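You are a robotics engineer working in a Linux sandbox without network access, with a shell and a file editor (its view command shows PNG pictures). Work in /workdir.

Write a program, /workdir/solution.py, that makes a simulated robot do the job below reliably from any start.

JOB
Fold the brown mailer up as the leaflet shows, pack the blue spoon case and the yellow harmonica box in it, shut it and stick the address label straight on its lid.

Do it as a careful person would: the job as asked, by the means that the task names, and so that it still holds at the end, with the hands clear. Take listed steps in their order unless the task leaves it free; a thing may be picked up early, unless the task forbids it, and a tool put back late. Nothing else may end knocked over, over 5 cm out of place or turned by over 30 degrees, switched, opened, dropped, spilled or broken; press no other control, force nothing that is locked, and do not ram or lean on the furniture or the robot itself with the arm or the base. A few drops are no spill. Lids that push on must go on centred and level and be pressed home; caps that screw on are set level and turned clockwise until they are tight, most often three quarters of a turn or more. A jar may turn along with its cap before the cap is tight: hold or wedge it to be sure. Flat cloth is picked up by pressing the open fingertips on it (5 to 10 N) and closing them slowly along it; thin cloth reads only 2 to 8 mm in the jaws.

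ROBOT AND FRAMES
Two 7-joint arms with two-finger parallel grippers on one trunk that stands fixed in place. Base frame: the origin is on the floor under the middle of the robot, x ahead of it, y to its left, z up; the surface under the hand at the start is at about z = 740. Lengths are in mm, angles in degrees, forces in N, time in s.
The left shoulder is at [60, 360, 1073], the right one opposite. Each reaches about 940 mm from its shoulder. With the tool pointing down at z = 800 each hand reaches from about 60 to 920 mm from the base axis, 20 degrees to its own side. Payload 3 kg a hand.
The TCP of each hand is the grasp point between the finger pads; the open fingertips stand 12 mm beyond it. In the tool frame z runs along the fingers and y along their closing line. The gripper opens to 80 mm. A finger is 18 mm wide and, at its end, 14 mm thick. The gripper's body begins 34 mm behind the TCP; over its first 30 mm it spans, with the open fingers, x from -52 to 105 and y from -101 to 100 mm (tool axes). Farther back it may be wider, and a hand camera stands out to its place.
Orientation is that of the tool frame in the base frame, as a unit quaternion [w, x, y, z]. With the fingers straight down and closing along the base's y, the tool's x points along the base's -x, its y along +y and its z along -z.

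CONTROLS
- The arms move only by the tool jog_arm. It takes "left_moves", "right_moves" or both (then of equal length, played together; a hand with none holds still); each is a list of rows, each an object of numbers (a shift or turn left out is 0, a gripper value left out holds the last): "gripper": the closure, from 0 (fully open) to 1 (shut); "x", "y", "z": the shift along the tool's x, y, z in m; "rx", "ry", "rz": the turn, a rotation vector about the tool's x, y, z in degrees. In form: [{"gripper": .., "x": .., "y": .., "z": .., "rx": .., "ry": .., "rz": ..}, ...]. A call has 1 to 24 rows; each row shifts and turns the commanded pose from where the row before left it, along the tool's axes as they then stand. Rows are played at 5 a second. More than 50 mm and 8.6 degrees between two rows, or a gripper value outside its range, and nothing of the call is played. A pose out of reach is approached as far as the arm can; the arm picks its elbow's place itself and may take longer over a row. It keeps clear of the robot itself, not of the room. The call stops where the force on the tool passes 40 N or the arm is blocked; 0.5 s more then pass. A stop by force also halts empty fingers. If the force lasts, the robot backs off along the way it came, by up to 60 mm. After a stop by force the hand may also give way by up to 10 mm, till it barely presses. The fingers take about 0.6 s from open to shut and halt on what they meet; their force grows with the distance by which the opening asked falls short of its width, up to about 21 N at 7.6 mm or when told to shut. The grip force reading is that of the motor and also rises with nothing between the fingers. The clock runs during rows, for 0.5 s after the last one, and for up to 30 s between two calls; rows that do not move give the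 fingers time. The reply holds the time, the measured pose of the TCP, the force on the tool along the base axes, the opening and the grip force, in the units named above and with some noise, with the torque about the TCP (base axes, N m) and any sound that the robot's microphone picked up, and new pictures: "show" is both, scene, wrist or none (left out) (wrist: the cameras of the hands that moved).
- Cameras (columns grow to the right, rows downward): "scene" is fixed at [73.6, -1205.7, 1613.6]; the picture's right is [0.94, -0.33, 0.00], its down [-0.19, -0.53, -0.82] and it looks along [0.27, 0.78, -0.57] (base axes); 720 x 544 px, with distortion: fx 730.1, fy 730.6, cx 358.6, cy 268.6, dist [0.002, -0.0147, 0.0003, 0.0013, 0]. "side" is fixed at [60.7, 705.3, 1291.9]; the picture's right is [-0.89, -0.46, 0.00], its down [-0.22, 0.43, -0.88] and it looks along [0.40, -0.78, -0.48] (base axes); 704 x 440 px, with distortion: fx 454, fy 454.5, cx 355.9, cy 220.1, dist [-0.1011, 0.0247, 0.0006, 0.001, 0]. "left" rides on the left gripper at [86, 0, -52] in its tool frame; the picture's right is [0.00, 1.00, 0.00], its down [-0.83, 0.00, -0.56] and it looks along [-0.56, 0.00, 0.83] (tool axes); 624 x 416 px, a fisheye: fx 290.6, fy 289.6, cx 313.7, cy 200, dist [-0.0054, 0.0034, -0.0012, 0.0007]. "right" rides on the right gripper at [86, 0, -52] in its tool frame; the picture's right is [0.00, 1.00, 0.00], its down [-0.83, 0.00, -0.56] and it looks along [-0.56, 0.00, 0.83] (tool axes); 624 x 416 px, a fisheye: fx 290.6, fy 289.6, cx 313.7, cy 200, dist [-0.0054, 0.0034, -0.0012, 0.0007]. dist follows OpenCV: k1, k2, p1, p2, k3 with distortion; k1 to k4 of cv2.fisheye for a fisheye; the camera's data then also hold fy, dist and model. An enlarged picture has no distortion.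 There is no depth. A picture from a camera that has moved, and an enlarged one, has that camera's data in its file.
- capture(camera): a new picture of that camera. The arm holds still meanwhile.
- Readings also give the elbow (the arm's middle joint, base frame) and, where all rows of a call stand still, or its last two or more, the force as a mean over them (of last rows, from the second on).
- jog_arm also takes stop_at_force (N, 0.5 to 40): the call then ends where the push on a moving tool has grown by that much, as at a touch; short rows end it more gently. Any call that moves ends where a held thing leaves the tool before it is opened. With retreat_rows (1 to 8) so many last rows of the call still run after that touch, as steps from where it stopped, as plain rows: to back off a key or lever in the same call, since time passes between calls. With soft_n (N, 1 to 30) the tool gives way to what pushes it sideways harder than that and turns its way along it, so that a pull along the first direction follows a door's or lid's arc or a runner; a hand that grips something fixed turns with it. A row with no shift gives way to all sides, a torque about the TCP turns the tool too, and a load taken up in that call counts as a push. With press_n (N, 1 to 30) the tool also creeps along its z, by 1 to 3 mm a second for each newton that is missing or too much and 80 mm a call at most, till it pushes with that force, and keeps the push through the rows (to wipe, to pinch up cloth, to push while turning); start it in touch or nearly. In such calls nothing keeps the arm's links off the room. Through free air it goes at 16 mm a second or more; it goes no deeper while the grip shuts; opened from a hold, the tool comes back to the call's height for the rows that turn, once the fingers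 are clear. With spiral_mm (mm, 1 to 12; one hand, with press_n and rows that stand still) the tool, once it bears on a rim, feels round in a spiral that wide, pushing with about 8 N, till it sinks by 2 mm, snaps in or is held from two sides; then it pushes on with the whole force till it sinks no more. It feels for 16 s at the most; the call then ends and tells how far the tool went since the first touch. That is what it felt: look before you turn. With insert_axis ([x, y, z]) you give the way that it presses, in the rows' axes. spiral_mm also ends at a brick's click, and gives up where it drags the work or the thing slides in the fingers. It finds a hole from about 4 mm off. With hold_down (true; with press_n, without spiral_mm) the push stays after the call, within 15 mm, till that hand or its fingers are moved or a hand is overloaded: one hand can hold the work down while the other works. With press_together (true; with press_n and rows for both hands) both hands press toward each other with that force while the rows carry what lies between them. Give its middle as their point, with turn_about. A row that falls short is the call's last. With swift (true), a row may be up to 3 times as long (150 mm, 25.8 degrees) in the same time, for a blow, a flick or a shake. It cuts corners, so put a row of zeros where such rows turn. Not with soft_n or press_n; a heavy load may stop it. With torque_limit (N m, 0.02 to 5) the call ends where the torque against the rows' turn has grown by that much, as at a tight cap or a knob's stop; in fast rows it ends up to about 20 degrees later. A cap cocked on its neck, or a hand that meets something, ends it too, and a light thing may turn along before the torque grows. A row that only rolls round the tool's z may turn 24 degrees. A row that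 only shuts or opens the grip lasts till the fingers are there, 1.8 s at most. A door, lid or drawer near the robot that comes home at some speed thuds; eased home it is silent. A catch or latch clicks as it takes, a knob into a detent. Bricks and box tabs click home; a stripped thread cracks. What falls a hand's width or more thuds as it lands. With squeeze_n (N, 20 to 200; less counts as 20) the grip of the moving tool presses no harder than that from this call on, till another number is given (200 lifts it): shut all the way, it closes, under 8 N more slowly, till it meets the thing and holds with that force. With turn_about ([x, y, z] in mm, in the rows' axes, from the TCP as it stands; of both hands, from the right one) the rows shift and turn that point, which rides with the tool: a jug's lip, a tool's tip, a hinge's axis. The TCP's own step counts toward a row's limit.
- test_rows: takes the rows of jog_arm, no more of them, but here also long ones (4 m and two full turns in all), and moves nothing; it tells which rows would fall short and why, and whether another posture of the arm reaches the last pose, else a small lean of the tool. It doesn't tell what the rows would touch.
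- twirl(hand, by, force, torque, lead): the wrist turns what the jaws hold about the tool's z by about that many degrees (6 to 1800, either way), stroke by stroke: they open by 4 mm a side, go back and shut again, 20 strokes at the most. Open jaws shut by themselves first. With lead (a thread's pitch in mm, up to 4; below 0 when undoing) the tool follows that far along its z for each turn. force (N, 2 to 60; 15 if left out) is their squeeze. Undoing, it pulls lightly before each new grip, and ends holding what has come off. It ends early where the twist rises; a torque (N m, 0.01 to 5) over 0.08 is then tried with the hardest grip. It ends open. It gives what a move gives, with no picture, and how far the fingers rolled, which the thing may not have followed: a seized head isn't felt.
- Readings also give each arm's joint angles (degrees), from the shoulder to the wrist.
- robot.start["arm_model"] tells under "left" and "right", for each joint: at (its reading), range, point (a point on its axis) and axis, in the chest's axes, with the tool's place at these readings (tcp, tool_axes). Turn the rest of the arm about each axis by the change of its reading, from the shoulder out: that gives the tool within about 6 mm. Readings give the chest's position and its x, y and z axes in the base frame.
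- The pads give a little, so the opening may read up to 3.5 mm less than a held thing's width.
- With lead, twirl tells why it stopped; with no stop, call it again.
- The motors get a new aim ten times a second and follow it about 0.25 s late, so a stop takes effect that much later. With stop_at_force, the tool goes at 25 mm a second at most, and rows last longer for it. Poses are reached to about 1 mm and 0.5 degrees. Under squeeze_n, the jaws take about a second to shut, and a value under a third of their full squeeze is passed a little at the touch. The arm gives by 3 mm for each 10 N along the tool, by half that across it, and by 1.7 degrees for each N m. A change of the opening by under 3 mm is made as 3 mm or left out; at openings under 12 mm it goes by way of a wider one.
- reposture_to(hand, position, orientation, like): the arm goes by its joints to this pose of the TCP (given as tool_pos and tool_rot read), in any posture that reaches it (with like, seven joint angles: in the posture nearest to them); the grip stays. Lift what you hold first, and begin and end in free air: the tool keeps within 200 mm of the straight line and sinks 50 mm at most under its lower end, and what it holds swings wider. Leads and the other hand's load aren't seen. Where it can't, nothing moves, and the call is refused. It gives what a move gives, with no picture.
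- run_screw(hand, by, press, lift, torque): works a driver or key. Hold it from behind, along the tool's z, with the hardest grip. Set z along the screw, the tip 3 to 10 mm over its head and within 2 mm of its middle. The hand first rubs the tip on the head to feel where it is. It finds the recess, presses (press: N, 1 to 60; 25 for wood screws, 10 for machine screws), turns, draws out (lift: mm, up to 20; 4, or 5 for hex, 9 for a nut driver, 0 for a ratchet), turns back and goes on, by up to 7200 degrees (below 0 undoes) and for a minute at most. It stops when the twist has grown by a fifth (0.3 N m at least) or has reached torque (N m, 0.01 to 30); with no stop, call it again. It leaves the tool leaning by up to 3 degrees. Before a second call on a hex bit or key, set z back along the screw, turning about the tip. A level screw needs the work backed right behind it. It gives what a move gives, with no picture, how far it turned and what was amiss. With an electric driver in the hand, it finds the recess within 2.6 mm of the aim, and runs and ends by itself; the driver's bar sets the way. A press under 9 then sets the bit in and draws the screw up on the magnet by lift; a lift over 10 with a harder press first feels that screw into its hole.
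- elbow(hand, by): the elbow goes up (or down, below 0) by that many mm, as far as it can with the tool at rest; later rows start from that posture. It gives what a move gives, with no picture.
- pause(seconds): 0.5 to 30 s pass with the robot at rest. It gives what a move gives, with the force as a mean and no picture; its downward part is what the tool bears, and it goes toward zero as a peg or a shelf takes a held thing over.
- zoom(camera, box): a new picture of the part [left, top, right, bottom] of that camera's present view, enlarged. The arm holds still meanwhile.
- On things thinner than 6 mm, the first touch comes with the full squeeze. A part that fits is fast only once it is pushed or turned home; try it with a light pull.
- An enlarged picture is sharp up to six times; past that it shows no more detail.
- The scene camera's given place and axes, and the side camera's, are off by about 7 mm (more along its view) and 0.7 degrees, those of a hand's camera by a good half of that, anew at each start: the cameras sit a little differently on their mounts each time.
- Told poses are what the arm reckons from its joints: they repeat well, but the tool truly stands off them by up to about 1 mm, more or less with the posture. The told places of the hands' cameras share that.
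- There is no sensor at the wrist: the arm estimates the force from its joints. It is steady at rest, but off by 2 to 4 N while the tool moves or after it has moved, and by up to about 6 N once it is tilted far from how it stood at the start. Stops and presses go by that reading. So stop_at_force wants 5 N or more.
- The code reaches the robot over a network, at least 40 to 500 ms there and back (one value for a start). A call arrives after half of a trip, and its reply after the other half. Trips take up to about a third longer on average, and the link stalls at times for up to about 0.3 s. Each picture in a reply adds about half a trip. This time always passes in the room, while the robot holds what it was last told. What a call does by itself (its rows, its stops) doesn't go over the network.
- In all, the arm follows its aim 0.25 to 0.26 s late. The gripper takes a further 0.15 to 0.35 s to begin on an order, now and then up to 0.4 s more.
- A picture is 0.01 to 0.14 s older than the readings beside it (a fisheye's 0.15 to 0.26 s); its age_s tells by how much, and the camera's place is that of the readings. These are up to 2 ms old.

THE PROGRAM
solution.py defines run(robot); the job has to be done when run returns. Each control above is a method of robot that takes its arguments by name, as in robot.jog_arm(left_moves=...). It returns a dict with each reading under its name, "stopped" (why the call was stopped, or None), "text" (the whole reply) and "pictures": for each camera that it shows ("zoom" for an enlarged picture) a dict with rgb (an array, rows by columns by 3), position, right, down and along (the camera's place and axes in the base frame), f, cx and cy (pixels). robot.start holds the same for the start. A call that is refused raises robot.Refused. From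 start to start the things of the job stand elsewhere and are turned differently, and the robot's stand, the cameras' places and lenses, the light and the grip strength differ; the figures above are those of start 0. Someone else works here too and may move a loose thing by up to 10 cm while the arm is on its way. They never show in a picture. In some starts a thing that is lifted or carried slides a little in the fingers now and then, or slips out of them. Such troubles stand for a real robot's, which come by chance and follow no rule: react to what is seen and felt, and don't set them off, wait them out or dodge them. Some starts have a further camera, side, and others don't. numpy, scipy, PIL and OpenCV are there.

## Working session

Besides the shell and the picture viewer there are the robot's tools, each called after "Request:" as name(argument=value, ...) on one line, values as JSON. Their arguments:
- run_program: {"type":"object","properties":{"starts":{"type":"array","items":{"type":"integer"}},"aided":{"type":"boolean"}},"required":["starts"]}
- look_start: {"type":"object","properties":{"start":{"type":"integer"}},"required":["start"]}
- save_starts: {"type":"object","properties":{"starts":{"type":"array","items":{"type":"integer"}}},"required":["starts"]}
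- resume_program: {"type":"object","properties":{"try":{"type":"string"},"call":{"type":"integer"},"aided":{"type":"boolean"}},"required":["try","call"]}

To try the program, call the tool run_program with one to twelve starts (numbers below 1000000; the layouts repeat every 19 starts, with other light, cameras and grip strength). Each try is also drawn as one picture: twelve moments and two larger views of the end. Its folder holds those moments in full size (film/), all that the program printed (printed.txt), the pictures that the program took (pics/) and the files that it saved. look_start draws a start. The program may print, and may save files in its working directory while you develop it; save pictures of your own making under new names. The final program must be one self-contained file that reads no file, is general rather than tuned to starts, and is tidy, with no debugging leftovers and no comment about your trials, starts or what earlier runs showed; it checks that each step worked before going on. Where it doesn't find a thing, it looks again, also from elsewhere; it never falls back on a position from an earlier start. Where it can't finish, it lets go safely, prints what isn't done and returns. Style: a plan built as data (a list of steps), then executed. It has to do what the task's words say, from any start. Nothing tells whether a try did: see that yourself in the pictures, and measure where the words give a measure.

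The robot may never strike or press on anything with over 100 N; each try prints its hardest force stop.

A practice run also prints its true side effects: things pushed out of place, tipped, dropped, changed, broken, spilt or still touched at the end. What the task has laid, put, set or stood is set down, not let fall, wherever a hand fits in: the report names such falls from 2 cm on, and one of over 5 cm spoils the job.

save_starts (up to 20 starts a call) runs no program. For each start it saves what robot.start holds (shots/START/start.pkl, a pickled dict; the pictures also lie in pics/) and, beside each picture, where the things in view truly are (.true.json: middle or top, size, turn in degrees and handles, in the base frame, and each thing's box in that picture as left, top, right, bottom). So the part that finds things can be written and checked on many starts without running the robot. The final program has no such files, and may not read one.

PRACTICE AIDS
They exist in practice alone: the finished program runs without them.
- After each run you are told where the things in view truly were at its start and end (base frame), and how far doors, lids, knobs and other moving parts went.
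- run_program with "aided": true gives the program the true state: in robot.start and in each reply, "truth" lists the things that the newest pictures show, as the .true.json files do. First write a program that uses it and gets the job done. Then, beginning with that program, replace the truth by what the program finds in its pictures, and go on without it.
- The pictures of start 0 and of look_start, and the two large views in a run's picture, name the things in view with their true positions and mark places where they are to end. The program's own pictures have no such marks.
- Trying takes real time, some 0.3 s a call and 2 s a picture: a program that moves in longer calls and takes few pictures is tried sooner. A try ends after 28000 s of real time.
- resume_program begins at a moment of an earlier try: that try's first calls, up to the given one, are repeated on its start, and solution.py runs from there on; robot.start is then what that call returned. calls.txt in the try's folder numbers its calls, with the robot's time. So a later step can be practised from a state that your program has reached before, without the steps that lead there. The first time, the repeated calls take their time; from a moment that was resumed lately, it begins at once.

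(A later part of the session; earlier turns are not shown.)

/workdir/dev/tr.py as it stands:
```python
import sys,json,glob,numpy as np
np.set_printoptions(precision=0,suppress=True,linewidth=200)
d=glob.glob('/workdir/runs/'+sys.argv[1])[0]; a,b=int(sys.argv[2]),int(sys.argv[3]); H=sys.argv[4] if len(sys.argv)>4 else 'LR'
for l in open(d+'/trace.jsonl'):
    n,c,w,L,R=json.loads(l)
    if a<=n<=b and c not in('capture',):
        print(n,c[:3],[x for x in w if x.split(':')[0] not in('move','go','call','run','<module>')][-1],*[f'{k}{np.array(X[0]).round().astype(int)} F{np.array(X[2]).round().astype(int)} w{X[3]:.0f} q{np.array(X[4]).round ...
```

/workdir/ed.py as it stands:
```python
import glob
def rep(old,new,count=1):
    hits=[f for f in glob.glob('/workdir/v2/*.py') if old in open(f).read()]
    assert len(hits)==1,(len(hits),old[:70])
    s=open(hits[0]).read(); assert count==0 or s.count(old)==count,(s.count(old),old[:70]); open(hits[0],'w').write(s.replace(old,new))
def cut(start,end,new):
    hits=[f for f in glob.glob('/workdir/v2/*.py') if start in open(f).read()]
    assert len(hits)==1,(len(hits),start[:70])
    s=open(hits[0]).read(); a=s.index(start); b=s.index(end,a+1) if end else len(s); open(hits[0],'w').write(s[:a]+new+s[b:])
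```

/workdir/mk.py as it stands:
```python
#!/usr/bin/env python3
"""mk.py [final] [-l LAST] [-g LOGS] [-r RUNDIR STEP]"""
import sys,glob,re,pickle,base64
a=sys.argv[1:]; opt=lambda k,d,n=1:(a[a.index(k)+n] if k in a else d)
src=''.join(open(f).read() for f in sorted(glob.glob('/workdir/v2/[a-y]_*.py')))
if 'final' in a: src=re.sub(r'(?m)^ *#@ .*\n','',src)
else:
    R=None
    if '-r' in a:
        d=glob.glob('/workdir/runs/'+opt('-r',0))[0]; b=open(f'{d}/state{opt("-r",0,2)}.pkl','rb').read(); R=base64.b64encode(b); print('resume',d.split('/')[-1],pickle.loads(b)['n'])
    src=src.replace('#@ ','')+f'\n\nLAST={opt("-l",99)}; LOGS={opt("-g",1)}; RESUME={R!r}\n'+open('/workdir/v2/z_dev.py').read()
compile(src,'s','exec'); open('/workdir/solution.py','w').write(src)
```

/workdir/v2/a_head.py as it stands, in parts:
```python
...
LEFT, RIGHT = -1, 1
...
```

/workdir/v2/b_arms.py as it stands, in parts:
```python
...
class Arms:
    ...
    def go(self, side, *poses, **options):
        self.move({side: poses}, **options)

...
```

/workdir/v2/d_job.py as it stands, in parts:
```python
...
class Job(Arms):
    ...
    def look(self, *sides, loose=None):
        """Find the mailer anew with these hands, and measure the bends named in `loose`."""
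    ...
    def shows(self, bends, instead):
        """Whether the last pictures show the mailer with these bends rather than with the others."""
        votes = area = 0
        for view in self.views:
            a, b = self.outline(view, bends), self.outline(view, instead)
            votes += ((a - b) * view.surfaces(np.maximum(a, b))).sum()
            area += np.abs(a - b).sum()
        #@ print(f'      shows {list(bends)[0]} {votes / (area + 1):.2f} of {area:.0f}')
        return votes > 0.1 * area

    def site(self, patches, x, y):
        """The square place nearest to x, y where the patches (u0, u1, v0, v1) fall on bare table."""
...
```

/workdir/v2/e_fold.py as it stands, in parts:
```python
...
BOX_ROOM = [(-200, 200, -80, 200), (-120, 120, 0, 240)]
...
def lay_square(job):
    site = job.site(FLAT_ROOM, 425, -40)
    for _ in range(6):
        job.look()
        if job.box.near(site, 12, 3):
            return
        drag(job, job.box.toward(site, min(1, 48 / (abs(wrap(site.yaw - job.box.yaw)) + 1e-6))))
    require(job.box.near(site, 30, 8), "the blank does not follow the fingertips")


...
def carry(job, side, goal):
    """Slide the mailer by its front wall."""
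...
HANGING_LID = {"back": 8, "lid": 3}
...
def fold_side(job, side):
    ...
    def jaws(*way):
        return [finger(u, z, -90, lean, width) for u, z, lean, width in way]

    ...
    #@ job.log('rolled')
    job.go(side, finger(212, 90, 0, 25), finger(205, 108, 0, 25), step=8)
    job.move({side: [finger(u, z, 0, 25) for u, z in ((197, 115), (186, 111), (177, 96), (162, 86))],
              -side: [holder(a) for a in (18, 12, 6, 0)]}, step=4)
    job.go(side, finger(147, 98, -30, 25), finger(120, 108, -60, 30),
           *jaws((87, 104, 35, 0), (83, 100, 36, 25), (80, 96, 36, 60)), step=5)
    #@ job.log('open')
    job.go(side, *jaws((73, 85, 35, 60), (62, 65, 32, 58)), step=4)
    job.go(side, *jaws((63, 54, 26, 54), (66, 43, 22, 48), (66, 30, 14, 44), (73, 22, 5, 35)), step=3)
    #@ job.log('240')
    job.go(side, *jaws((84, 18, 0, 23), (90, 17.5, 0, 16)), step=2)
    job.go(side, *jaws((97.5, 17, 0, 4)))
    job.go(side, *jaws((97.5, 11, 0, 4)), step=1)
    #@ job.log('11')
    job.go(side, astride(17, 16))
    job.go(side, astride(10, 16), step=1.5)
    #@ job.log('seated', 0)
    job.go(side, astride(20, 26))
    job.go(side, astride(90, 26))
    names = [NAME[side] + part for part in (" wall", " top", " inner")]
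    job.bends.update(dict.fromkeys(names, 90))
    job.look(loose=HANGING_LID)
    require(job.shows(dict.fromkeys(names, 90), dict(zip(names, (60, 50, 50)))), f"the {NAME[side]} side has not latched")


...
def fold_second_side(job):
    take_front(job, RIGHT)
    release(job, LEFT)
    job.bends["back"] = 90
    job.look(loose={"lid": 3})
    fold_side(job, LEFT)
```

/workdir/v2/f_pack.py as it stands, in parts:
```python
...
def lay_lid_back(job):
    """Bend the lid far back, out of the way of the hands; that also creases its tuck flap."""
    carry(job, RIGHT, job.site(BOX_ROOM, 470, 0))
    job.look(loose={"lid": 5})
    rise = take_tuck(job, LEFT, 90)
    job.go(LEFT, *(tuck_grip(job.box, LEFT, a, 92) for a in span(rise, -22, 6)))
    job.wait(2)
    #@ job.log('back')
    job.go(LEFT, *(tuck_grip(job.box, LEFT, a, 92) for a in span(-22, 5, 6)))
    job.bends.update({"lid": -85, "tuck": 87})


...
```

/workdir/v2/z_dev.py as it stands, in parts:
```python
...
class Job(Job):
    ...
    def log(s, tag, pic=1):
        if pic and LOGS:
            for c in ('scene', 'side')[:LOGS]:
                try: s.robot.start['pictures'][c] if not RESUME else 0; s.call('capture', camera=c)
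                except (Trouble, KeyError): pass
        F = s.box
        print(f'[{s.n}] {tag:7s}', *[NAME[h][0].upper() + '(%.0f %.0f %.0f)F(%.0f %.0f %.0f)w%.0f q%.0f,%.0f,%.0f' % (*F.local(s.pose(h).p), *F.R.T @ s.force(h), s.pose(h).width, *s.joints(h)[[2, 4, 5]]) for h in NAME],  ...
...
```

View /tmp/v.png

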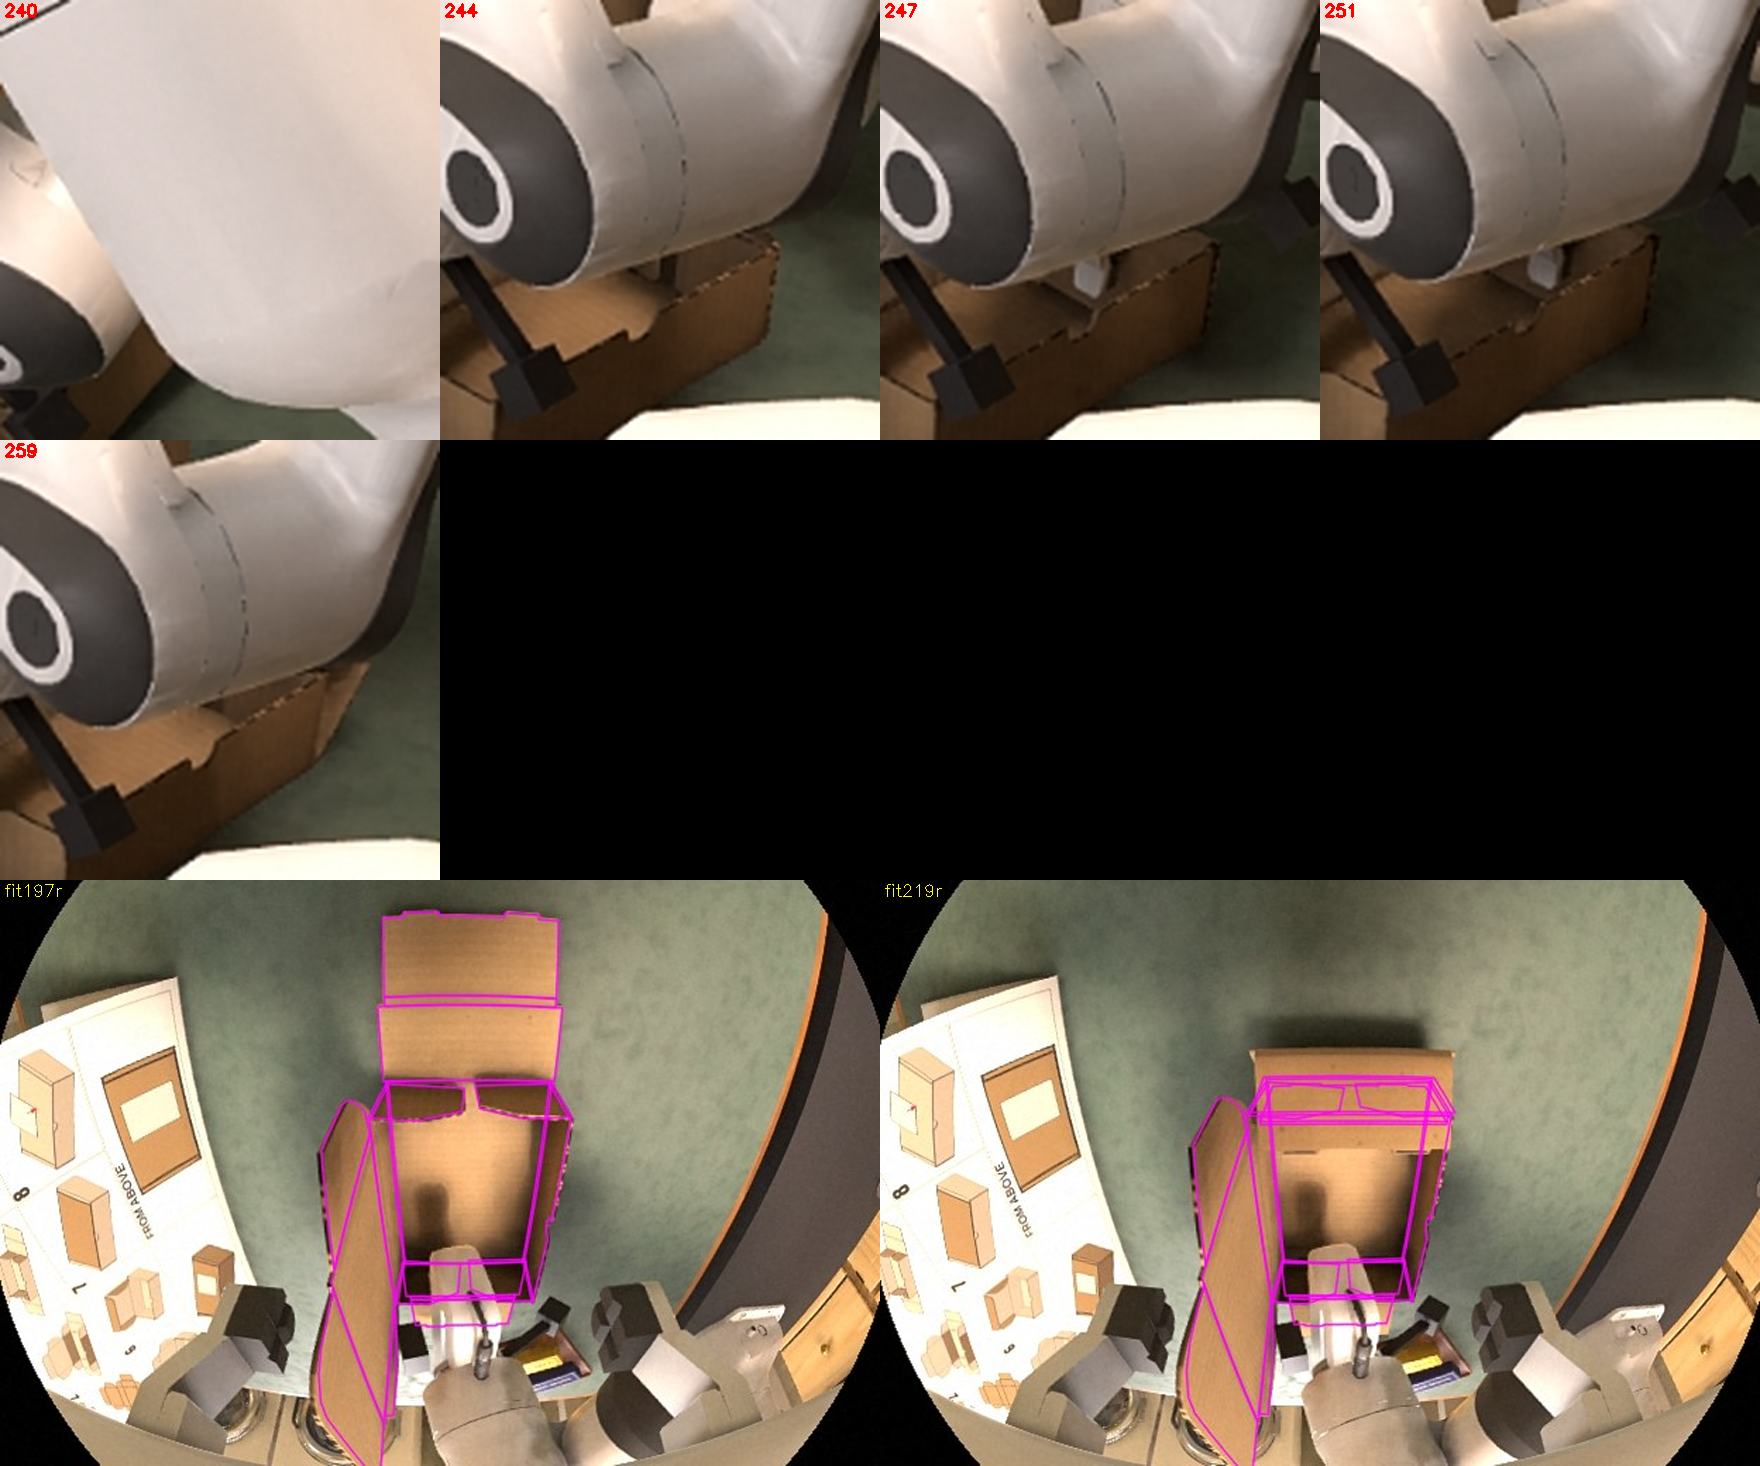

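```bash
cd /workdir && grep -l "seated" runs/*/printed.txt; for f in $(grep -l "seated" runs/0[0-6]*/printed.txt | tail -3); do echo $f; grep -E "open|180|210|240|260|shut|\] 11|seated|done|TEXT" $f | cut -c1-230; done; python3 dev/tr.py runs/077_start29 206 216 R
```

```text
runs/056_start10/printed.txt
runs/077_start29/printed.txt
runs/056_start10/printed.txt
[180] seated  L[-170.6 -10.3 141.4] F[0 -1 1] w0 R[98.3 -23.1 28.8] F[-1 -4 16] w16 box[-1 -1 1] -90 0 riwal=98
[184] done   L[-170.3 -10.3 141.3] F[1 -1 1] w0 R[99.5 -23.8 103. ] F[0 0 1] w26 box[-1 -1 1] -90 0 rwtop=82
[202] open   L[-110.5 -24.3  88.8] F[2 -4 3] w60 R[75. -64.6 48.3] F[-2 2 4] w3 box[-1 0 1] -90 0 liwal=13 lwtop=29 lowal=90
[205] 180   L[-92.2 -24.2 60.4] F[-1 0 2] w57 R[75.3 -64.6 48.2] F[1 1 3] w3 box[-1 0 2] -90 0 liwal=10 lwtop=77
[208] 210   L[-91.6 -23.7 46.7] F[1 -2 5] w48 R[74.9 -64.5 48.2] F[-1 1 3] w3 box[-1 0 1] -90 0 liwal=21 lwtop=99 lowal=88
[211] 240   L[-90.6 -24.3 32.7] F[1 0 2] w36 R[74.8 -64.7 48.2] F[0 1 1] w3 box[-1 0 2] -90 0 liwal=50 lbear=90
[214] 260   L[-95.4 -23.6 32.6] F[4 0 6] w21 R[74.7 -64.6 48.1] F[-2 -2 3] w3 box[-1 0 1] -90 0 liwal=76 lwtop=88
[217] shut   L[-98. -23.4 33.2] F[-1 -1 9] w14 R[74.7 -64.6 48.1] F[-2 0 0] w3 box[-1 0 1] -90 0 liwal=103 lwtop=70 lowal=90
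  TEXT[218] heard: click, click
[220] 11    L[-99.3 -22.8 31.1] F[-3 -4 21] w10 R[75.6 -64.6 48.1] F[2 0 1] w3 box[0 0 1] -90 0 liwal=99 lwtop=82
[224] seated  L[-97.9 -24.1 28.6] F[0 -6 15] w16 R[74.9 -64.5 48. ] F[-2 3 1] w3 box[-1 0 1] -90 0 liwal=90 lwtop=89
[228] done   L[-99.6 -24.5 102.2] F[1 0 -1] w26 R[75.2 -64.5 48.1] F[0 2 2] w3 box[-1 0 2] -90 0 lowal=90Traceback (most recent call last):
  File "/workdir/dev/tr.py", line 3, in <module>
    d=glob.glob('/workdir/runs/'+sys.argv[1])[0]; a,b=int(sys.argv[2]),int(sys.argv[3]); H=sys.argv[4] if len(sys.argv)>4 else 'LR'
      ~~~~~~~~~~~~~~~~~~~~~~~~~~~~~~~~~~~~~~~^^^
IndexError: list index out of range
```

```bash
cd /workdir && python3 dev/tr.py 077_start29 205 216 R; for f in runs/05[1-5]*/printed.txt; do echo $f; grep -E "open|180|210|240|260|shut|\] 11|seated|done|TEXT|\] [0-9]+ " $f | cut -c1-200 | tail -11; done
```

```text
206 jog fold_side:876 R[496 -93 801] F[-1 -3 3] w57 q[9 25 20 134 72 21 -41]
207 jog fold_side:877 R[496 -91 773] F[0 -2 1] w36 q[29 27 3 134 11 16 21]
209 jog fold_side:879 R[496 -94 774] F[-3 1 9] w22 q[35 27 -3 134 7 17 25]
210 jog fold_side:880 R[496 -95 774] F[0 6 8] w21 q[35 27 -3 134 7 17 25]
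211 jog fold_side:881 R[496 -95 774] F[-5 -1 24] w20 q[35 27 -3 134 7 18 25]
213 jog fold_side:883 R[497 -96 774] F[-3 3 12] w20 q[35 27 -3 134 7 18 25]
214 jog fold_side:884 R[497 -96 774] F[-6 0 25] w20 q[35 27 -3 134 7 18 25]
215 jog fold_side:886 R[496 -98 772] F[0 2 -1] w26 q[36 27 -4 134 6 19 26]
216 jog fold_side:887 R[495 -99 842] F[0 -1 0] w26 q[37 17 -6 136 4 27 28]
runs/051_start10/printed.txt
  TEXT[143] right hand out of reach, approached as far as the arm can: row 17 (row 17: the arm would meet the other arm; short by 4.0 mm and 4.0 degrees)
[146] open   L[-99.5 33.  41.5] F[-3 0 0] w3 R[120.3 -19.4 95.1] F[0 0 3] w55 box[0 1 7] -89 5 rowal=91 rwtop=26 riwal=11 rfear=94
[149] 180   L[-99.3 33.  41.5] F[-2 0 1] w3 R[102.3 -19.3 65.8] F[2 1 5] w55 box[2 3 1] -88 0 rwtop=73 lbear=88
[152] 210   L[-98.9 32.5 42.2] F[1 -1 -1] w3 R[99.4 -18.6 52. ] F[0 2 6] w44 box[4 4 2] -87 0 rbear=91 rowal=89 rwtop=70 riwal=58 lbear=87 rfear=90
[155] 240   L[-98.7 32.3 42.2] F[2 -2 -1] w3 R[101.5 -17.8 43.9] F[-2 1 4] w28 box[5 5 2] -87 0 rbear=89 rwtop=67 riwal=90
  TEXT[156] stopped in row 5 (right hand): the held thing left the tool; the commanded pose is now the measured one
    g.move({h: [P(85, 24, -90, 0, 22), P(90, 21, -90, 0, 16)]}, step=2); g.log('260', F)
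runs/052_start10/printed.txt
  TEXT[135] right hand out of reach, approached as far as the arm can: row 1 (row 1: the arm would meet the other arm; short by 20.0 mm and 0.0 degrees)
runs/053_start10/printed.txt
[147] open   L[-99.9 23.1 39.3] F[-2 1 5] w3 R[110.7 -23.5 89.8] F[-1 4 5] w60 box[-1 -1 1] -90 0 rlwin=-2 rowal=90 rwtop=24 riwal=15
[150] 180   L[-99.8 23.  39.5] F[-1 1 5] w3 R[92.9 -23.1 61.6] F[2 1 5] w57 box[-1 -2 1] -90 0 rwtop=66 riwal=20
[157] 210   L[-172.4 -12.2 140.9] F[-1 1 0] w0 R[89.5 -23.4 51.5] F[1 2 4] w44 box[2 -3 1] -90 0 rbear=94 bwal=81 rwtop=66 riwal=56
[160] 240   L[-172.6 -12.3 140.9] F[-1 0 0] w0 R[91.8 -23.5 42.9] F[-1 0 6] w28 box[0 -3 1] -90 0 rbear=89 rowal=88 rwtop=63 riwal=88
[163] 260   L[-172.4 -12.2 140.9] F[-1 0 0] w0 R[97.4 -23.8 34.5] F[0 0 6] w17 box[1 -3 1] -90 0 bwal=82 rowal=89 riwal=107
  TEXT[164] stopped in row 1 (right hand): the held thing left the tool; the commanded pose is now the measured one
[167] shut   L[-172.5 -12.2 140.9] F[-1 0 0] w0 R[99.6 -23.5 33.5] F[0 1 3] w10 box[0 -2 1] -90 0 lfear=90 rwtop=64 riwal=115
[170] 16    L[-172.5 -12.3 140.9] F[-1 0 0] w0 R[99.8 -23.5 30.7] F[2 0 6] w10 box[0 -2 1] -90 0 
[173] 12    L[-172.4 -12.4 141.1] F[-1 0 0] w0 R[99.4 -23.2 30.2] F[3 -3 16] w10 box[0 -2 1] -90 0 bwal=83 rwtop=69 riwal=110
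[179] done   L[-172.4 -12.2 140.9] F[0 -1 0] w0 R[99.6 -23.4 122.1] F[0 -2 0] w31 box[9 -48 56] -89 56 lowal=9 rowal=87 rwtop=46 riwal=90 fwal=86
runs/054_start10/printed.txt
[147] open   L[-99.6 23.5 39.2] F[0 -1 4] w3 R[111. -23.5 89.6] F[-1 3 4] w60 box[0 -1 1] -90 0 rlwin=-2 rowal=90 rwtop=25 riwal=14
[150] 180   L[-99.7 23.6 39.4] F[-1 0 4] w3 R[92.9 -22.7 61.2] F[3 0 6] w57 box[-1 -2 1] -91 0 rwtop=66 riwal=20
[153] 210   L[-99.3 23.5 39.6] F[1 -1 5] w3 R[91.8 -23.6 46.7] F[0 1 4] w48 box[0 -2 1] -91 0 rowal=89 rwtop=73 riwal=50
[160] 240   L[-172.6 -12.1 141.3] F[1 0 1] w0 R[92.2 -22.8 43. ] F[2 1 4] w28 box[0 -3 1] -90 0 rbear=89 rowal=88 rwtop=80 riwal=70
[163] 260   L[-172.7 -12.1 141.4] F[1 0 1] w0 R[95.1 -23.6 37.4] F[-2 -1 11] w18 box[-1 -3 1] -90 0 bwal=84 rwtop=83 riwal=84
[166] shut   L[-172.6 -12.1 141.5] F[1 0 1] w0 R[98.4 -23.3 37.4] F[0 1 11] w14 box[1 -3 1] -90 0 rbear=91 rowal=90 rwtop=71 riwal=102
[169] 16    L[-172.7 -12.3 141.5] F[1 0 1] w0 R[98.4 -23.2 36.9] F[2 -2 20] w13 box[1 -3 1] -90 0 
[172] 12    L[-172.6 -12.2 141.4] F[1 0 1] w0 R[98.9 -22.6 29.9] F[2 1 15] w12 box[0 -3 1] -90 0 lfear=90 rbear=90 rwtop=70 riwal=107
[177] opened  L[-172.6 -12.  141.4] F[1 0 1] w0 R[98.7 -24.2 37.7] F[0 0 1] w28 box[7 -5 1] -90 0 rowal=88 rwtop=65 riwal=88
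[180] done   L[-172.3 -12.2 141.4] F[0 -1 1] w0 R[99. -23.9 122.4] F[-2 0 1] w30 box[11 -40 59] -89 51 lowal=8 rwtop=61 riwal=84
runs/055_start10/printed.txt
[164] shut   L[-172.6 -12.2 141.3] F[1 0 1] w0 R[97.2 -23.7 37.2] F[-2 -1 9] w9 box[-3 -3 2] -90 0 lfear=90 rowal=90 rwtop=70 riwal=110
[167] 16    L[-172.6 -12.4 141.5] F[1 0 1] w0 R[97.2 -23.5 37.1] F[-1 -4 20] w9 box[-3 -3 2] -90 0 
[170] 12    L[-172.6 -12.4 141.4] F[0 0 1] w0 R[96.7 -23.2 33.7] F[0 -4 22] w9 box[-4 -3 2] -90 0 bwal=84 rwtop=79 riwal=101
  TEXT[171] heard: click, click
[173] 10    L[-172.6 -12.5 141.5] F[0 0 1] w0 R[96.4 -22.9 32.8] F[-1 -3 24] w9 box[-4 -3 2] -90 0 bwal=87 rwtop=80 riwal=100
[178] opened  L[-172.5 -12.1 141.2] F[0 -1 0] w0 R[98.4 -23.4 32.4] F[0 0 2] w20 box[-3 -3 1] -90 0 rwtop=80
```

```bash
cd /workdir && python3 - <<'E'
from ed import *
cut("    job.go(side, *jaws((63, 54, 26, 54)","    job.go(side, *jaws((97.5, 11, 0, 4)), step=1)",'''    job.go(side, *jaws((60, 52, 26, 55), (58, 38, 20, 53), (60, 25, 12, 48), (70, 19, 4, 36)), step=3)
    #@ job.log('240')
    job.go(side, *jaws((80, 17, 0, 26)), step=2)
    #@ job.log('250')
    job.go(side, *jaws((87, 19.5, 0, 18)), step=1.5)
    #@ job.log('260')
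    job.go(side, *jaws((97.5, 24, 2, 4)), step=1.5)
    #@ job.log('shut')
''')
E
./mk.py -l 8 -g 1 -r 076_start29 7
```

```text
resume 076_start29 184
```

Request:
resume_program(try="076_start29", call=184, aided=true)

```text
start 29: the program ran to its end; ended at 422 s after 75 calls; force stops 0; side effects: sold box front is still touched; picture: runs/078_start29/film.png
truly, at the start (base frame, mm): brown mailer middle [423.0, 21.0, 741.0], turned -108.0 degrees; blue spoon case middle [384.0, 392.0, 756.0], turned -146.0 degrees; brown mailer inside top [426.0, 20.0, 743.0], turned -108.0 degrees; yellow harmonica box middle [429.0, 317.0, 757.0], turned -153.0 degrees; address label middle [398.0, -409.0, 815.0], turned -118.0 degrees; brown mailer right lid wing middle [566.0, -145.0, 741.0], turned to 0.0 degrees (shut 90.0, open 0.0); brown mailer tuck flap middle [683.0, -63.0, 741.0], turned to -0.0 degrees (shut 90.0, open 0.0); brown mailer lid middle [599.0, -36.0, 741.0], turned to 0.0 degrees (shut 90.0, open 0.0); brown mailer left inner wall middle [484.0, 210.0, 741.0], turned to 0.0 degrees (shut 90.0, open 0.0); sold tray middle [407.0, 354.0, 745.0], turned -149.0 degrees; brown mailer right back ear middle [471.0, -129.0, 741.0], turned to 0.0 degrees (shut 90.0, open 0.0); mailer leaflet middle [856.0, -1.0, 873.0], turned -94.0 degrees; brown mailer left wall top middle [474.0, 179.0, 741.0], turned to 0.0 degrees (shut 90.0, open 0.0); brown mailer back wall middle [512.0, -7.0, 741.0], turned to -0.0 degrees (shut 90.0, open 0.0); brown mailer left back ear middle [550.0, 115.0, 741.0], turned to 0.0 degrees (shut 90.0, open 0.0); brown mailer left outer wall middle [464.0, 148.0, 741.0], turned to 0.0 degrees (shut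 90.0, open 0.0)
truly, at the end (base frame, mm): brown mailer middle [518.0, 0.0, 742.0], turned -91.0 degrees; blue spoon case middle [384.0, 392.0, 756.0], turned -146.0 degrees; brown mailer inside top [522.0, 0.0, 743.0], turned -91.0 degrees; yellow harmonica box middle [429.0, 317.0, 757.0], turned -153.0 degrees; address label middle [398.0, -409.0, 815.0], turned -118.0 degrees; brown mailer right front ear middle [480.0, -100.0, 770.0], turned to 89.6 degrees (shut 90.0, open 0.0); brown mailer right inner wall middle [516.0, -97.0, 772.0], turned to 91.7 degrees (shut 90.0, open 0.0); brown mailer right wall top middle [516.0, -100.0, 801.0], turned to 87.6 degrees (shut 90.0, open 0.0); brown mailer right outer wall middle [516.0, -104.0, 771.0], turned to 89.5 degrees (shut 90.0, open 0.0); brown mailer front wall middle [454.0, 1.0, 771.0], turned to 90.0 degrees (shut 90.0, open 0.0); brown mailer right back ear middle [551.0, -101.0, 770.0], turned to 89.6 degrees (shut 90.0, open 0.0); brown mailer left lid wing middle [587.0, 112.0, 865.0], turned to -1.2 degrees (shut 90.0, open 0.0); brown mailer back wall middle [582.0, -2.0, 771.0], turned to 89.4 degrees (shut 90.0, open 0.0); brown mailer tuck flap middle [586.0, -2.0, 951.0], turned to -0.3 degrees (shut 90.0, open 0.0); brown mailer right lid wing middle [582.0, -116.0, 865.0], turned to -0.2 degrees (shut 90.0, open 0.0); brown mailer lid middle [584.0, -2.0, 863.0], turned to -0.8 degrees (shut 90.0, open 0.0)
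truly, parts that move: brown mailer right lid wing turns from 90 (shut) to 0 (open) degrees: 0 at the start, -0.2 to 0.2 on the way, -0.2 at the end; brown mailer tuck flap turns from 90 (shut) to 0 (open) degrees: -0 at the start, -0.3 to -0 on the way, -0.3 at the end; brown mailer lid turns from 90 (shut) to 0 (open) degrees: 0 at the start, -1.2 to 0 on the way, -0.8 at the end; brown mailer left inner wall turns from 90 (shut) to 0 (open) degrees: 0 at the start, 0 to 109.2 on the way, 90.7 at the end; brown mailer right back ear turns from 90 (shut) to 0 (open) degrees: 0 at the start, 0 to 93.7 on the way, 89.6 at the end; brown mailer left wall top turns from 90 (shut) to 0 (open) degrees: 0 at the start, -0.3 to 99.3 on the way, 88.6 at the end; brown mailer back wall turns from 90 (shut) to 0 (open) degrees: -0 at the start, -0 to 89.4 on the way, 89.4 at the end; brown mailer left back ear turns from 90 (shut) to 0 (open) degrees: 0 at the start, 0 to 94.7 on the way, 89.6 at the end
k    sup 0.62 moved(-0 0|0.6) back~85 lid~6 | box(1 1 2|0|0) 
[201] rolled  L(-116 25 36)F(-1 -1 4)w3 q39,24,-14 R(254 -24 100)F(2 -0 -0)w0 q17,50,29 box(-8 2 42|2|23) lwall=23
[205] open    L(-100 25 37)F(0 -1 2)w3 q-21,27,5 R(110 -24 89)F(1 -1 4)w60 q20,74,28 box(-5 -8 1|-4|0) lbear=94 lwall=9 rinne=12 rtop=23 rwall=90
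[208] 240     L(-100 26 38)F(-1 2 1)w3 q-21,27,5 R(88 -24 31)F(2 -2 4)w36 q3,9,16 box(-5 -6 1|-3|0) rinne=55 rtop=99
[210] 250     L(-100 26 38)F(-3 3 1)w3 q-21,27,5 R(91 -24 31)F(3 -1 4)w27 q-2,5,17 box(-2 -4 2|-2|0) rbear=90 lbear=91 rinne=62
[212] 260     L(-98 25 38)F(3 1 2)w3 q-21,27,6 R(93 -24 32)F(-2 -0 1)w21 q-2,5,18 box(-0 -4 2|-2|0) rinne=76 rtop=88
[214] shut    L(-98 24 38)F(3 -2 4)w3 q-21,27,5 R(99 -24 36)F(-2 2 -1)w11 q-1,7,18 box(-0 -4 2|-2|0) rinne=108 rtop=70
  TEXT[215] heard: click, click
[216] 11      L(-99 25 38)F(2 -1 2)w3 q-21,27,5 R(99 -23 32)F(3 -3 19)w9 q-3,5,19 box(-1 -4 1|-1|0) rinne=100 rtop=80
[218] seated  L(-100 26 38)F(-0 1 2)w3 q-21,27,5 R(98 -23 28)F(2 -3 12)w16 q-3,5,18 box(-2 -2 1|-1|0) rinne=94 rtop=86
[223] look    sup 0.52 moved(-4 -3|-1.3) back~84 | box(3 1 1|0|0) 
      shows right wall 0.23 of 1311
== 8 fold the left side (call 223, 363 s)
[227] pinch   L(-96 26 37)F(1 0 2)w3 q-21,27,5 R(75 -64 48)F(0 -1 2)w3 q10,21,11 box(3 1 2|0|0) 
[233] look    sup 0.55 moved(6 1|-0.2) lid~-4 | box(-2 0 2|0|0) 
[236] rolled  L(-256 -23 100)F(-1 1 2)w0 q-5,55,32 R(91 -65 57)F(1 -1 0)w3 q59,42,-2 box(8 0 43|-1|24) 
[240] open    L(-111 -22 88)F(1 0 5)w60 q-2,77,34 R(70 -64 48)F(1 1 0)w3 q10,22,11 box(-2 1 2|-1|0) linne=13 ltop=30 lwall=90
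[243] 240     L(-90 -22 29)F(1 1 5)w35 q-10,26,18 R(70 -64 48)F(1 -0 1)w3 q11,22,11 box(-2 1 2|0|0) linne=50 ltop=99
[245] 250     L(-93 -22 29)F(0 1 6)w26 q-13,20,20 R(70 -64 48)F(1 -0 0)w3 q11,22,11 box(-2 1 1|0|0) linne=60
[247] 260     L(-96 -23 31)F(3 1 4)w23 q-13,20,20 R(69 -64 48)F(-1 0 1)w3 q11,22,11 box(-3 0 2|0|0) linne=71 ltop=92
[249] shut    L(-101 -23 35)F(0 1 2)w10 q-12,21,20 R(70 -65 49)F(1 0 1)w3 q10,22,11 box(-2 0 2|0|0) linne=109 ltop=69
  TEXT[250] heard: click, click
[251] 11      L(-100 -22 29)F(-3 -1 20)w9 q-13,20,20 R(71 -65 48)F(3 0 1)w3 q10,22,11 box(-1 0 2|-1|0) linne=99 ltop=82
[253] seated  L(-99 -22 28)F(1 -3 20)w16 q-13,20,19 R(70 -65 48)F(1 1 -0)w3 q10,22,11 box(-1 0 2|0|0) linne=91 ltop=89
[259] look    sup 0.64 moved(-0 -2|-0.7) back~86 lid~3 | box(-2 2 2|1|0) 
      shows left wall 0.56 of 1414
The mailer is folded, packed, shut and labelled.
```

```bash
cd /workdir && python3 - <<'E'
from ed import *
rep("return votes > 0.1 * area","return votes > -0.1 * area")
rep('''    job.bends.update(dict.fromkeys(names, 90))
    job.look(loose=HANGING_LID)''','''    job.bends.update(dict.fromkeys(names + ["back", "front"], 90), lid=0)
    job.look()''')
rep('''    job.bends["back"] = 90
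    job.look(loose={"lid": 3})''','''    job.look()''')
rep('''    job.look(loose={"lid": 5})
''','''    job.look()
''')
rep('''    carry(job, RIGHT, job.site(BOX_ROOM, 470, 0))
''','''    #@ job.bends.update(back=90, front=90, lid=0)
    carry(job, RIGHT, job.site(BOX_ROOM, 470, 0))
''')
E
./mk.py -l 14 -g 1 -r 078_start29 9
```

```text
resume 078_start29 259
```

```bash
cd /workdir; ls; wc -l v2/*; cat v2/a_head.py v2/b_arms.py
```

```text
b.sh
dev
ed.py
mk.py
pics
rect_leaf.py
runs
shots
solution.py
src
start0
summ.py
v2
  126 v2/a_head.py
  157 v2/b_arms.py
  241 v2/c_sight.py
  107 v2/d_job.py
  280 v2/e_fold.py
  145 v2/f_pack.py
  135 v2/g_close.py
   46 v2/h_plan.py
   72 v2/z_dev.py
 1309 total
"""Fold the mailer, pack the spoon case and the harmonica box, shut it and label it.

Lengths are in mm, angles in degrees. Places on the mailer are given in its own frame: u along
its length (to the right as seen from its front), v toward its lid, z above the table. Moves are
written for the right side; `side` -1 mirrors them for the left hand.
"""
import copy
import itertools
import math
import re
from collections import namedtuple

import cv2
import numpy as np
from scipy.optimize import least_squares
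from scipy.spatial.transform import Rotation

LEFT, RIGHT = -1, 1
NAME = {LEFT: "left", RIGHT: "right"}
UP = np.array([0.0, 0.0, 1.0])
TABLE = 740.0       # height of the table top
TIP = 12.0          # the fingertips stand this far beyond the TCP
TCP = (0, 0, 0)
BOARD = 2.8         # thickness of the card
HINGE = 60.4        # height of the lid's crease on the folded box
RIM = 61.8          # height of its walls
TRAY = 5.0          # height of the tray's floor
FEEDER = 75.0       # height of the label on its feeder
SQUARE = -90.0      # the turn at which the mailer's front faces the robot

Pose = namedtuple("Pose", "p R width")


class Trouble(Exception):
    """A step did not do what it should."""


def require(condition, complaint):
    if not condition:
        raise Trouble(complaint)


# ---------------------------------------------------------------- geometry

def sin(deg):
    return np.sin(np.radians(deg))


def cos(deg):
    return np.cos(np.radians(deg))


def turn(x=0.0, y=0.0, z=0.0):
    """Rotation matrix of a rotation vector."""
    return cv2.Rodrigues(np.radians([x, y, z]))[0]


def turn_of(R):
    return Rotation.from_matrix(R).as_rotvec(degrees=True)


def wrap(deg, period=360.0):
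    return (deg + period / 2) % period - period / 2


def span(first, last, step):
    return np.linspace(first, last, max(1, math.ceil(abs(last - first) / step - 1e-9)) + 1)


def arc(centre, radius, angle, sign=1):
    return centre[0] + sign * radius * cos(angle), centre[1] + radius * sin(angle)


def attitude(camera, lean=(0.0, 0.0)):
    """Fingers down, the hand's camera toward the azimuth `camera`, the wrist leant along `lean`."""
    return turn(-lean[1], lean[0]) @ turn(z=camera) @ np.diag([1.0, -1.0, -1.0])


class Frame:
    """A place and a turn on the table."""

    def __init__(self, x, y, yaw, z=0.0):
        self.origin = np.array([x, y, TABLE + z])
        self.R = turn(z=yaw)

    @property
    def yaw(self):
        return math.degrees(math.atan2(self.R[1, 0], self.R[0, 0]))

    def world(self, point):
        return self.origin + np.asarray(point, float) @ self.R.T

    def local(self, point):
        return (point - self.origin) @ self.R

    def at(self, u, v, z=0.0, yaw=0.0):
        other = copy.copy(self)
        other.origin, other.R = self.world((u, v, z)), self.R @ turn(z=yaw)
        return other

    def toward(self, other, part):
        return self.at(*self.local(other.origin) * part, wrap(other.yaw - self.yaw) * part)

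    def near(self, other, mm, deg):
        return np.linalg.norm(self.origin - other.origin) <= mm and abs(wrap(self.yaw - other.yaw)) <= deg

    def tipped(self, about, u=0.0, v=0.0):
        """This frame turned round its point `about` by so many degrees about u and v."""
        other = copy.copy(self)
        other.R = self.R @ turn(u, v)
        other.origin = self.world(about) - other.R @ np.asarray(about, float)
        return other

    def tool(self, side, point, camera, lean=(0, 0), width=None, contact=(0, 0, TIP)):
        """The tool pose that puts the tool's point `contact` at `point`."""
        R = attitude(camera, lean)
        p = np.asarray(point, float) - R @ contact
        if side == LEFT:
            p, R = p * [-1, 1, 1], np.diag([-1, 1, 1]) @ R @ np.diag([1, -1, 1])
        return Pose(self.world(p), self.R @ R, width)

    def carry(self, pose, other):
        """Where a pose goes when this frame goes to the other."""
        return Pose(other.world(self.local(pose.p)), other.R @ self.R.T @ pose.R, pose.width)


# ---------------------------------------------------------------- arms

class Arms:
    """Turns lists of tool poses into jog rows, and keeps the pose at which each hand aims."""

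    def __init__(self, robot):
        self.robot = robot
        self.state = robot.start
        self.aim = {side: self.pose(side) for side in NAME}

    def pose(self, side):
        w, x, y, z = self.state[NAME[side] + "_tool_rot"]
        return Pose(np.array(self.state[NAME[side] + "_tool_pos"], float),
                    Rotation.from_quat([x, y, z, w]).as_matrix(), self.state[NAME[side] + "_width"])

    def force(self, side):
        return np.array(self.state[NAME[side] + "_contact_force"], float)

    def call(self, control, **arguments):
        try:
            reply = getattr(self.robot, control)(**arguments)
        except self.robot.Refused as refusal:
            self.settle(NAME)
            raise Trouble(f"{control} was refused: {refusal}") from refusal
        if "left_tool_pos" in reply:
            self.state = reply
        return reply

    def wait(self, seconds):
        self.call("pause", seconds=seconds)

    def joints(self, side):
        return np.array(self.state[NAME[side] + "_joint angles"], float)

    def raise_elbow(self, side):
        """The elbow wanders as the hand turns; this brings it back over the arm."""
        if abs(self.joints(side)[2]) > 10:
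            self.call("elbow", hand=NAME[side], by=200)

    def untwist(self, side, goal):
        """Go by the joints to a pose high in free air, if the arm has wound itself into a poor posture."""
        if max(abs(self.joints(side)[[2, 4]])) > 70:
            x, y, z, w = Rotation.from_matrix(goal.R).as_quat()
            self.call("reposture_to", hand=NAME[side], position=goal.p.tolist(), orientation=[w, x, y, z],
                      like=[20, 0, 0, 135, 0, 45, -70])
            self.settle([side])

    def settle(self, sides):
        """After a stop the hands aim where they stand."""
        self.aim.update({side: self.pose(side)._replace(width=None) for side in sides})

    def go(self, side, *poses, **options):
        self.move({side: poses}, **options)

    def grip(self, side, width):
        self.go(side, self.aim[side]._replace(width=width))

    def shifted(self, side, shift, width=None):
        return Pose(self.aim[side].p + shift, self.aim[side].R, width)

    def move(self, paths, step=45.0, carrying=False):
        """Play the paths ({side: [Pose]}) together, at most `step` mm a row."""
        stops = self.stops(paths, step)
        done, count, halts = 0, len(next(iter(stops.values()))), 0
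        while done < count:
            size = math.ceil((count - done) / math.ceil((count - done) / 24))
            reply = self.call("jog_arm", **{NAME[side] + "_moves": [self.row(side, stop) for stop in way[done:done + size]]
                                            for side, way in stops.items()})
            why = reply["stopped"]
            miss = max(np.linalg.norm(self.pose(side).p - self.aim[side].p) for side in paths)
            if why or miss > 16 or "out of reach" in reply["text"]:
                self.settle(paths)
                halts += 1
                row = re.search(r"in row (\d+)", reply["text"])
                if why and row and "left the tool" in why and not carrying and halts < 5:
                    done += int(row.group(1)) - 1       # card slid off a pad that only pushed it
                    continue
                require(not why and miss <= 16, why or "an arm fell short of its pose")
            done += size

    def stops(self, paths, step):
        stops, last = {side: [] for side in paths}, dict(self.aim)
        for i in range(max(map(len, paths.values()))):
            goals = {side: path[min(i, len(path) - 1)] for side, path in paths.items()}
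            turns = {side: turn_of(last[side].R.T @ goal.R) for side, goal in goals.items()}
            rows = max(max(np.linalg.norm(goal.p - last[side].p) / step, np.linalg.norm(turns[side]) / 8.0)
                       for side, goal in goals.items())
            rows = max(1, math.ceil(rows - 1e-6))
            for side, goal in goals.items():
                p, R, _ = last[side]
                stops[side] += [Pose(p + (goal.p - p) * k / rows, R @ turn(*turns[side] * k / rows), goal.width)
                                for k in range(1, rows + 1)]
            last.update(goals)
        return stops

    def row(self, side, goal):
        at = self.aim[side]
        numbers = np.r_[at.R.T @ (goal.p - at.p) / 1000, turn_of(at.R.T @ goal.R)]
        row = dict(zip(("x", "y", "z", "rx", "ry", "rz"), map(float, numbers)))
        if goal.width is not None:
            row["gripper"] = float(np.clip(1 - goal.width / 80, 0, 1))
        self.aim[side] = goal
        return row

    @staticmethod
    def swing(side, start, goal):
        """A straight path on which the wrist rolls the way that its last joint allows."""
        def split(R):
            axis = np.cross(-UP, R[:, 2])
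            size = np.linalg.norm(axis)
            tilt = axis / (size + 1e-12) * math.degrees(math.atan2(size, -R[2, 2]))
            x = turn(*-tilt) @ R[:, 0]
            roll = side * math.degrees(math.atan2(-x[1], -x[0]))
            return np.r_[tilt, 180 + side * (wrap(roll - 80) + 80)]

        a, b = split(start.R), split(goal.R)
        return [Pose(start.p + (goal.p - start.p) * part, turn(*mix[:3]) @ attitude(mix[3]), goal.width)
                for part in span(0, 1, 1 / 6)[1:] for mix in [a + (b - a) * part]]

    def travel(self, goals, height, **options):
        """Up to the height over the table, across, and down to the goals ({side: Pose})."""
        def aloft(pose):
            return pose._replace(p=np.r_[pose.p[:2], max(pose.p[2], TABLE + height)])

        tops = {side: aloft(self.shifted(side, 0)) for side in goals}
        self.move({side: [tops[side], *self.swing(side, tops[side], aloft(goal)), goal]
                   for side, goal in goals.items()}, **options)
        for side in goals:
            self.raise_elbow(side)

    def rise(self, goals):
        """Go up to poses high in free air ({side: Pose}), and end there in a good posture."""
        try:
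            self.travel(goals, 150)
        except Trouble:
            require(all(self.pose(side).p[2] > TABLE + 130 for side in goals), "a hand cannot rise")
        for side, goal in goals.items():
            self.untwist(side, goal)
        if any(self.aim[side].width is None for side in goals):
            self.travel(goals, 150)

    def press(self, poses, newtons):
        """Bring the tools down on what lies at the poses ({side: Pose}) till each bears so many newtons."""
        def sunk(depths):
            return {side: [pose._replace(p=pose.p - UP * depths[side])] for side, pose in poses.items()}

        self.move(sunk(dict.fromkeys(poses, -4)), step=8)
        idle = {side: self.force(side)[2] for side in poses}
        depths = dict.fromkeys(poses, 1.0)
        for _ in range(3):
            self.move(sunk(depths), step=1)
            lack = {side: newtons - self.force(side)[2] + idle[side] for side in poses}
            if max(map(abs, lack.values())) < 1.5:
                break
            depths = {side: depths[side] + lack[side] / 3.3 for side in poses}
```

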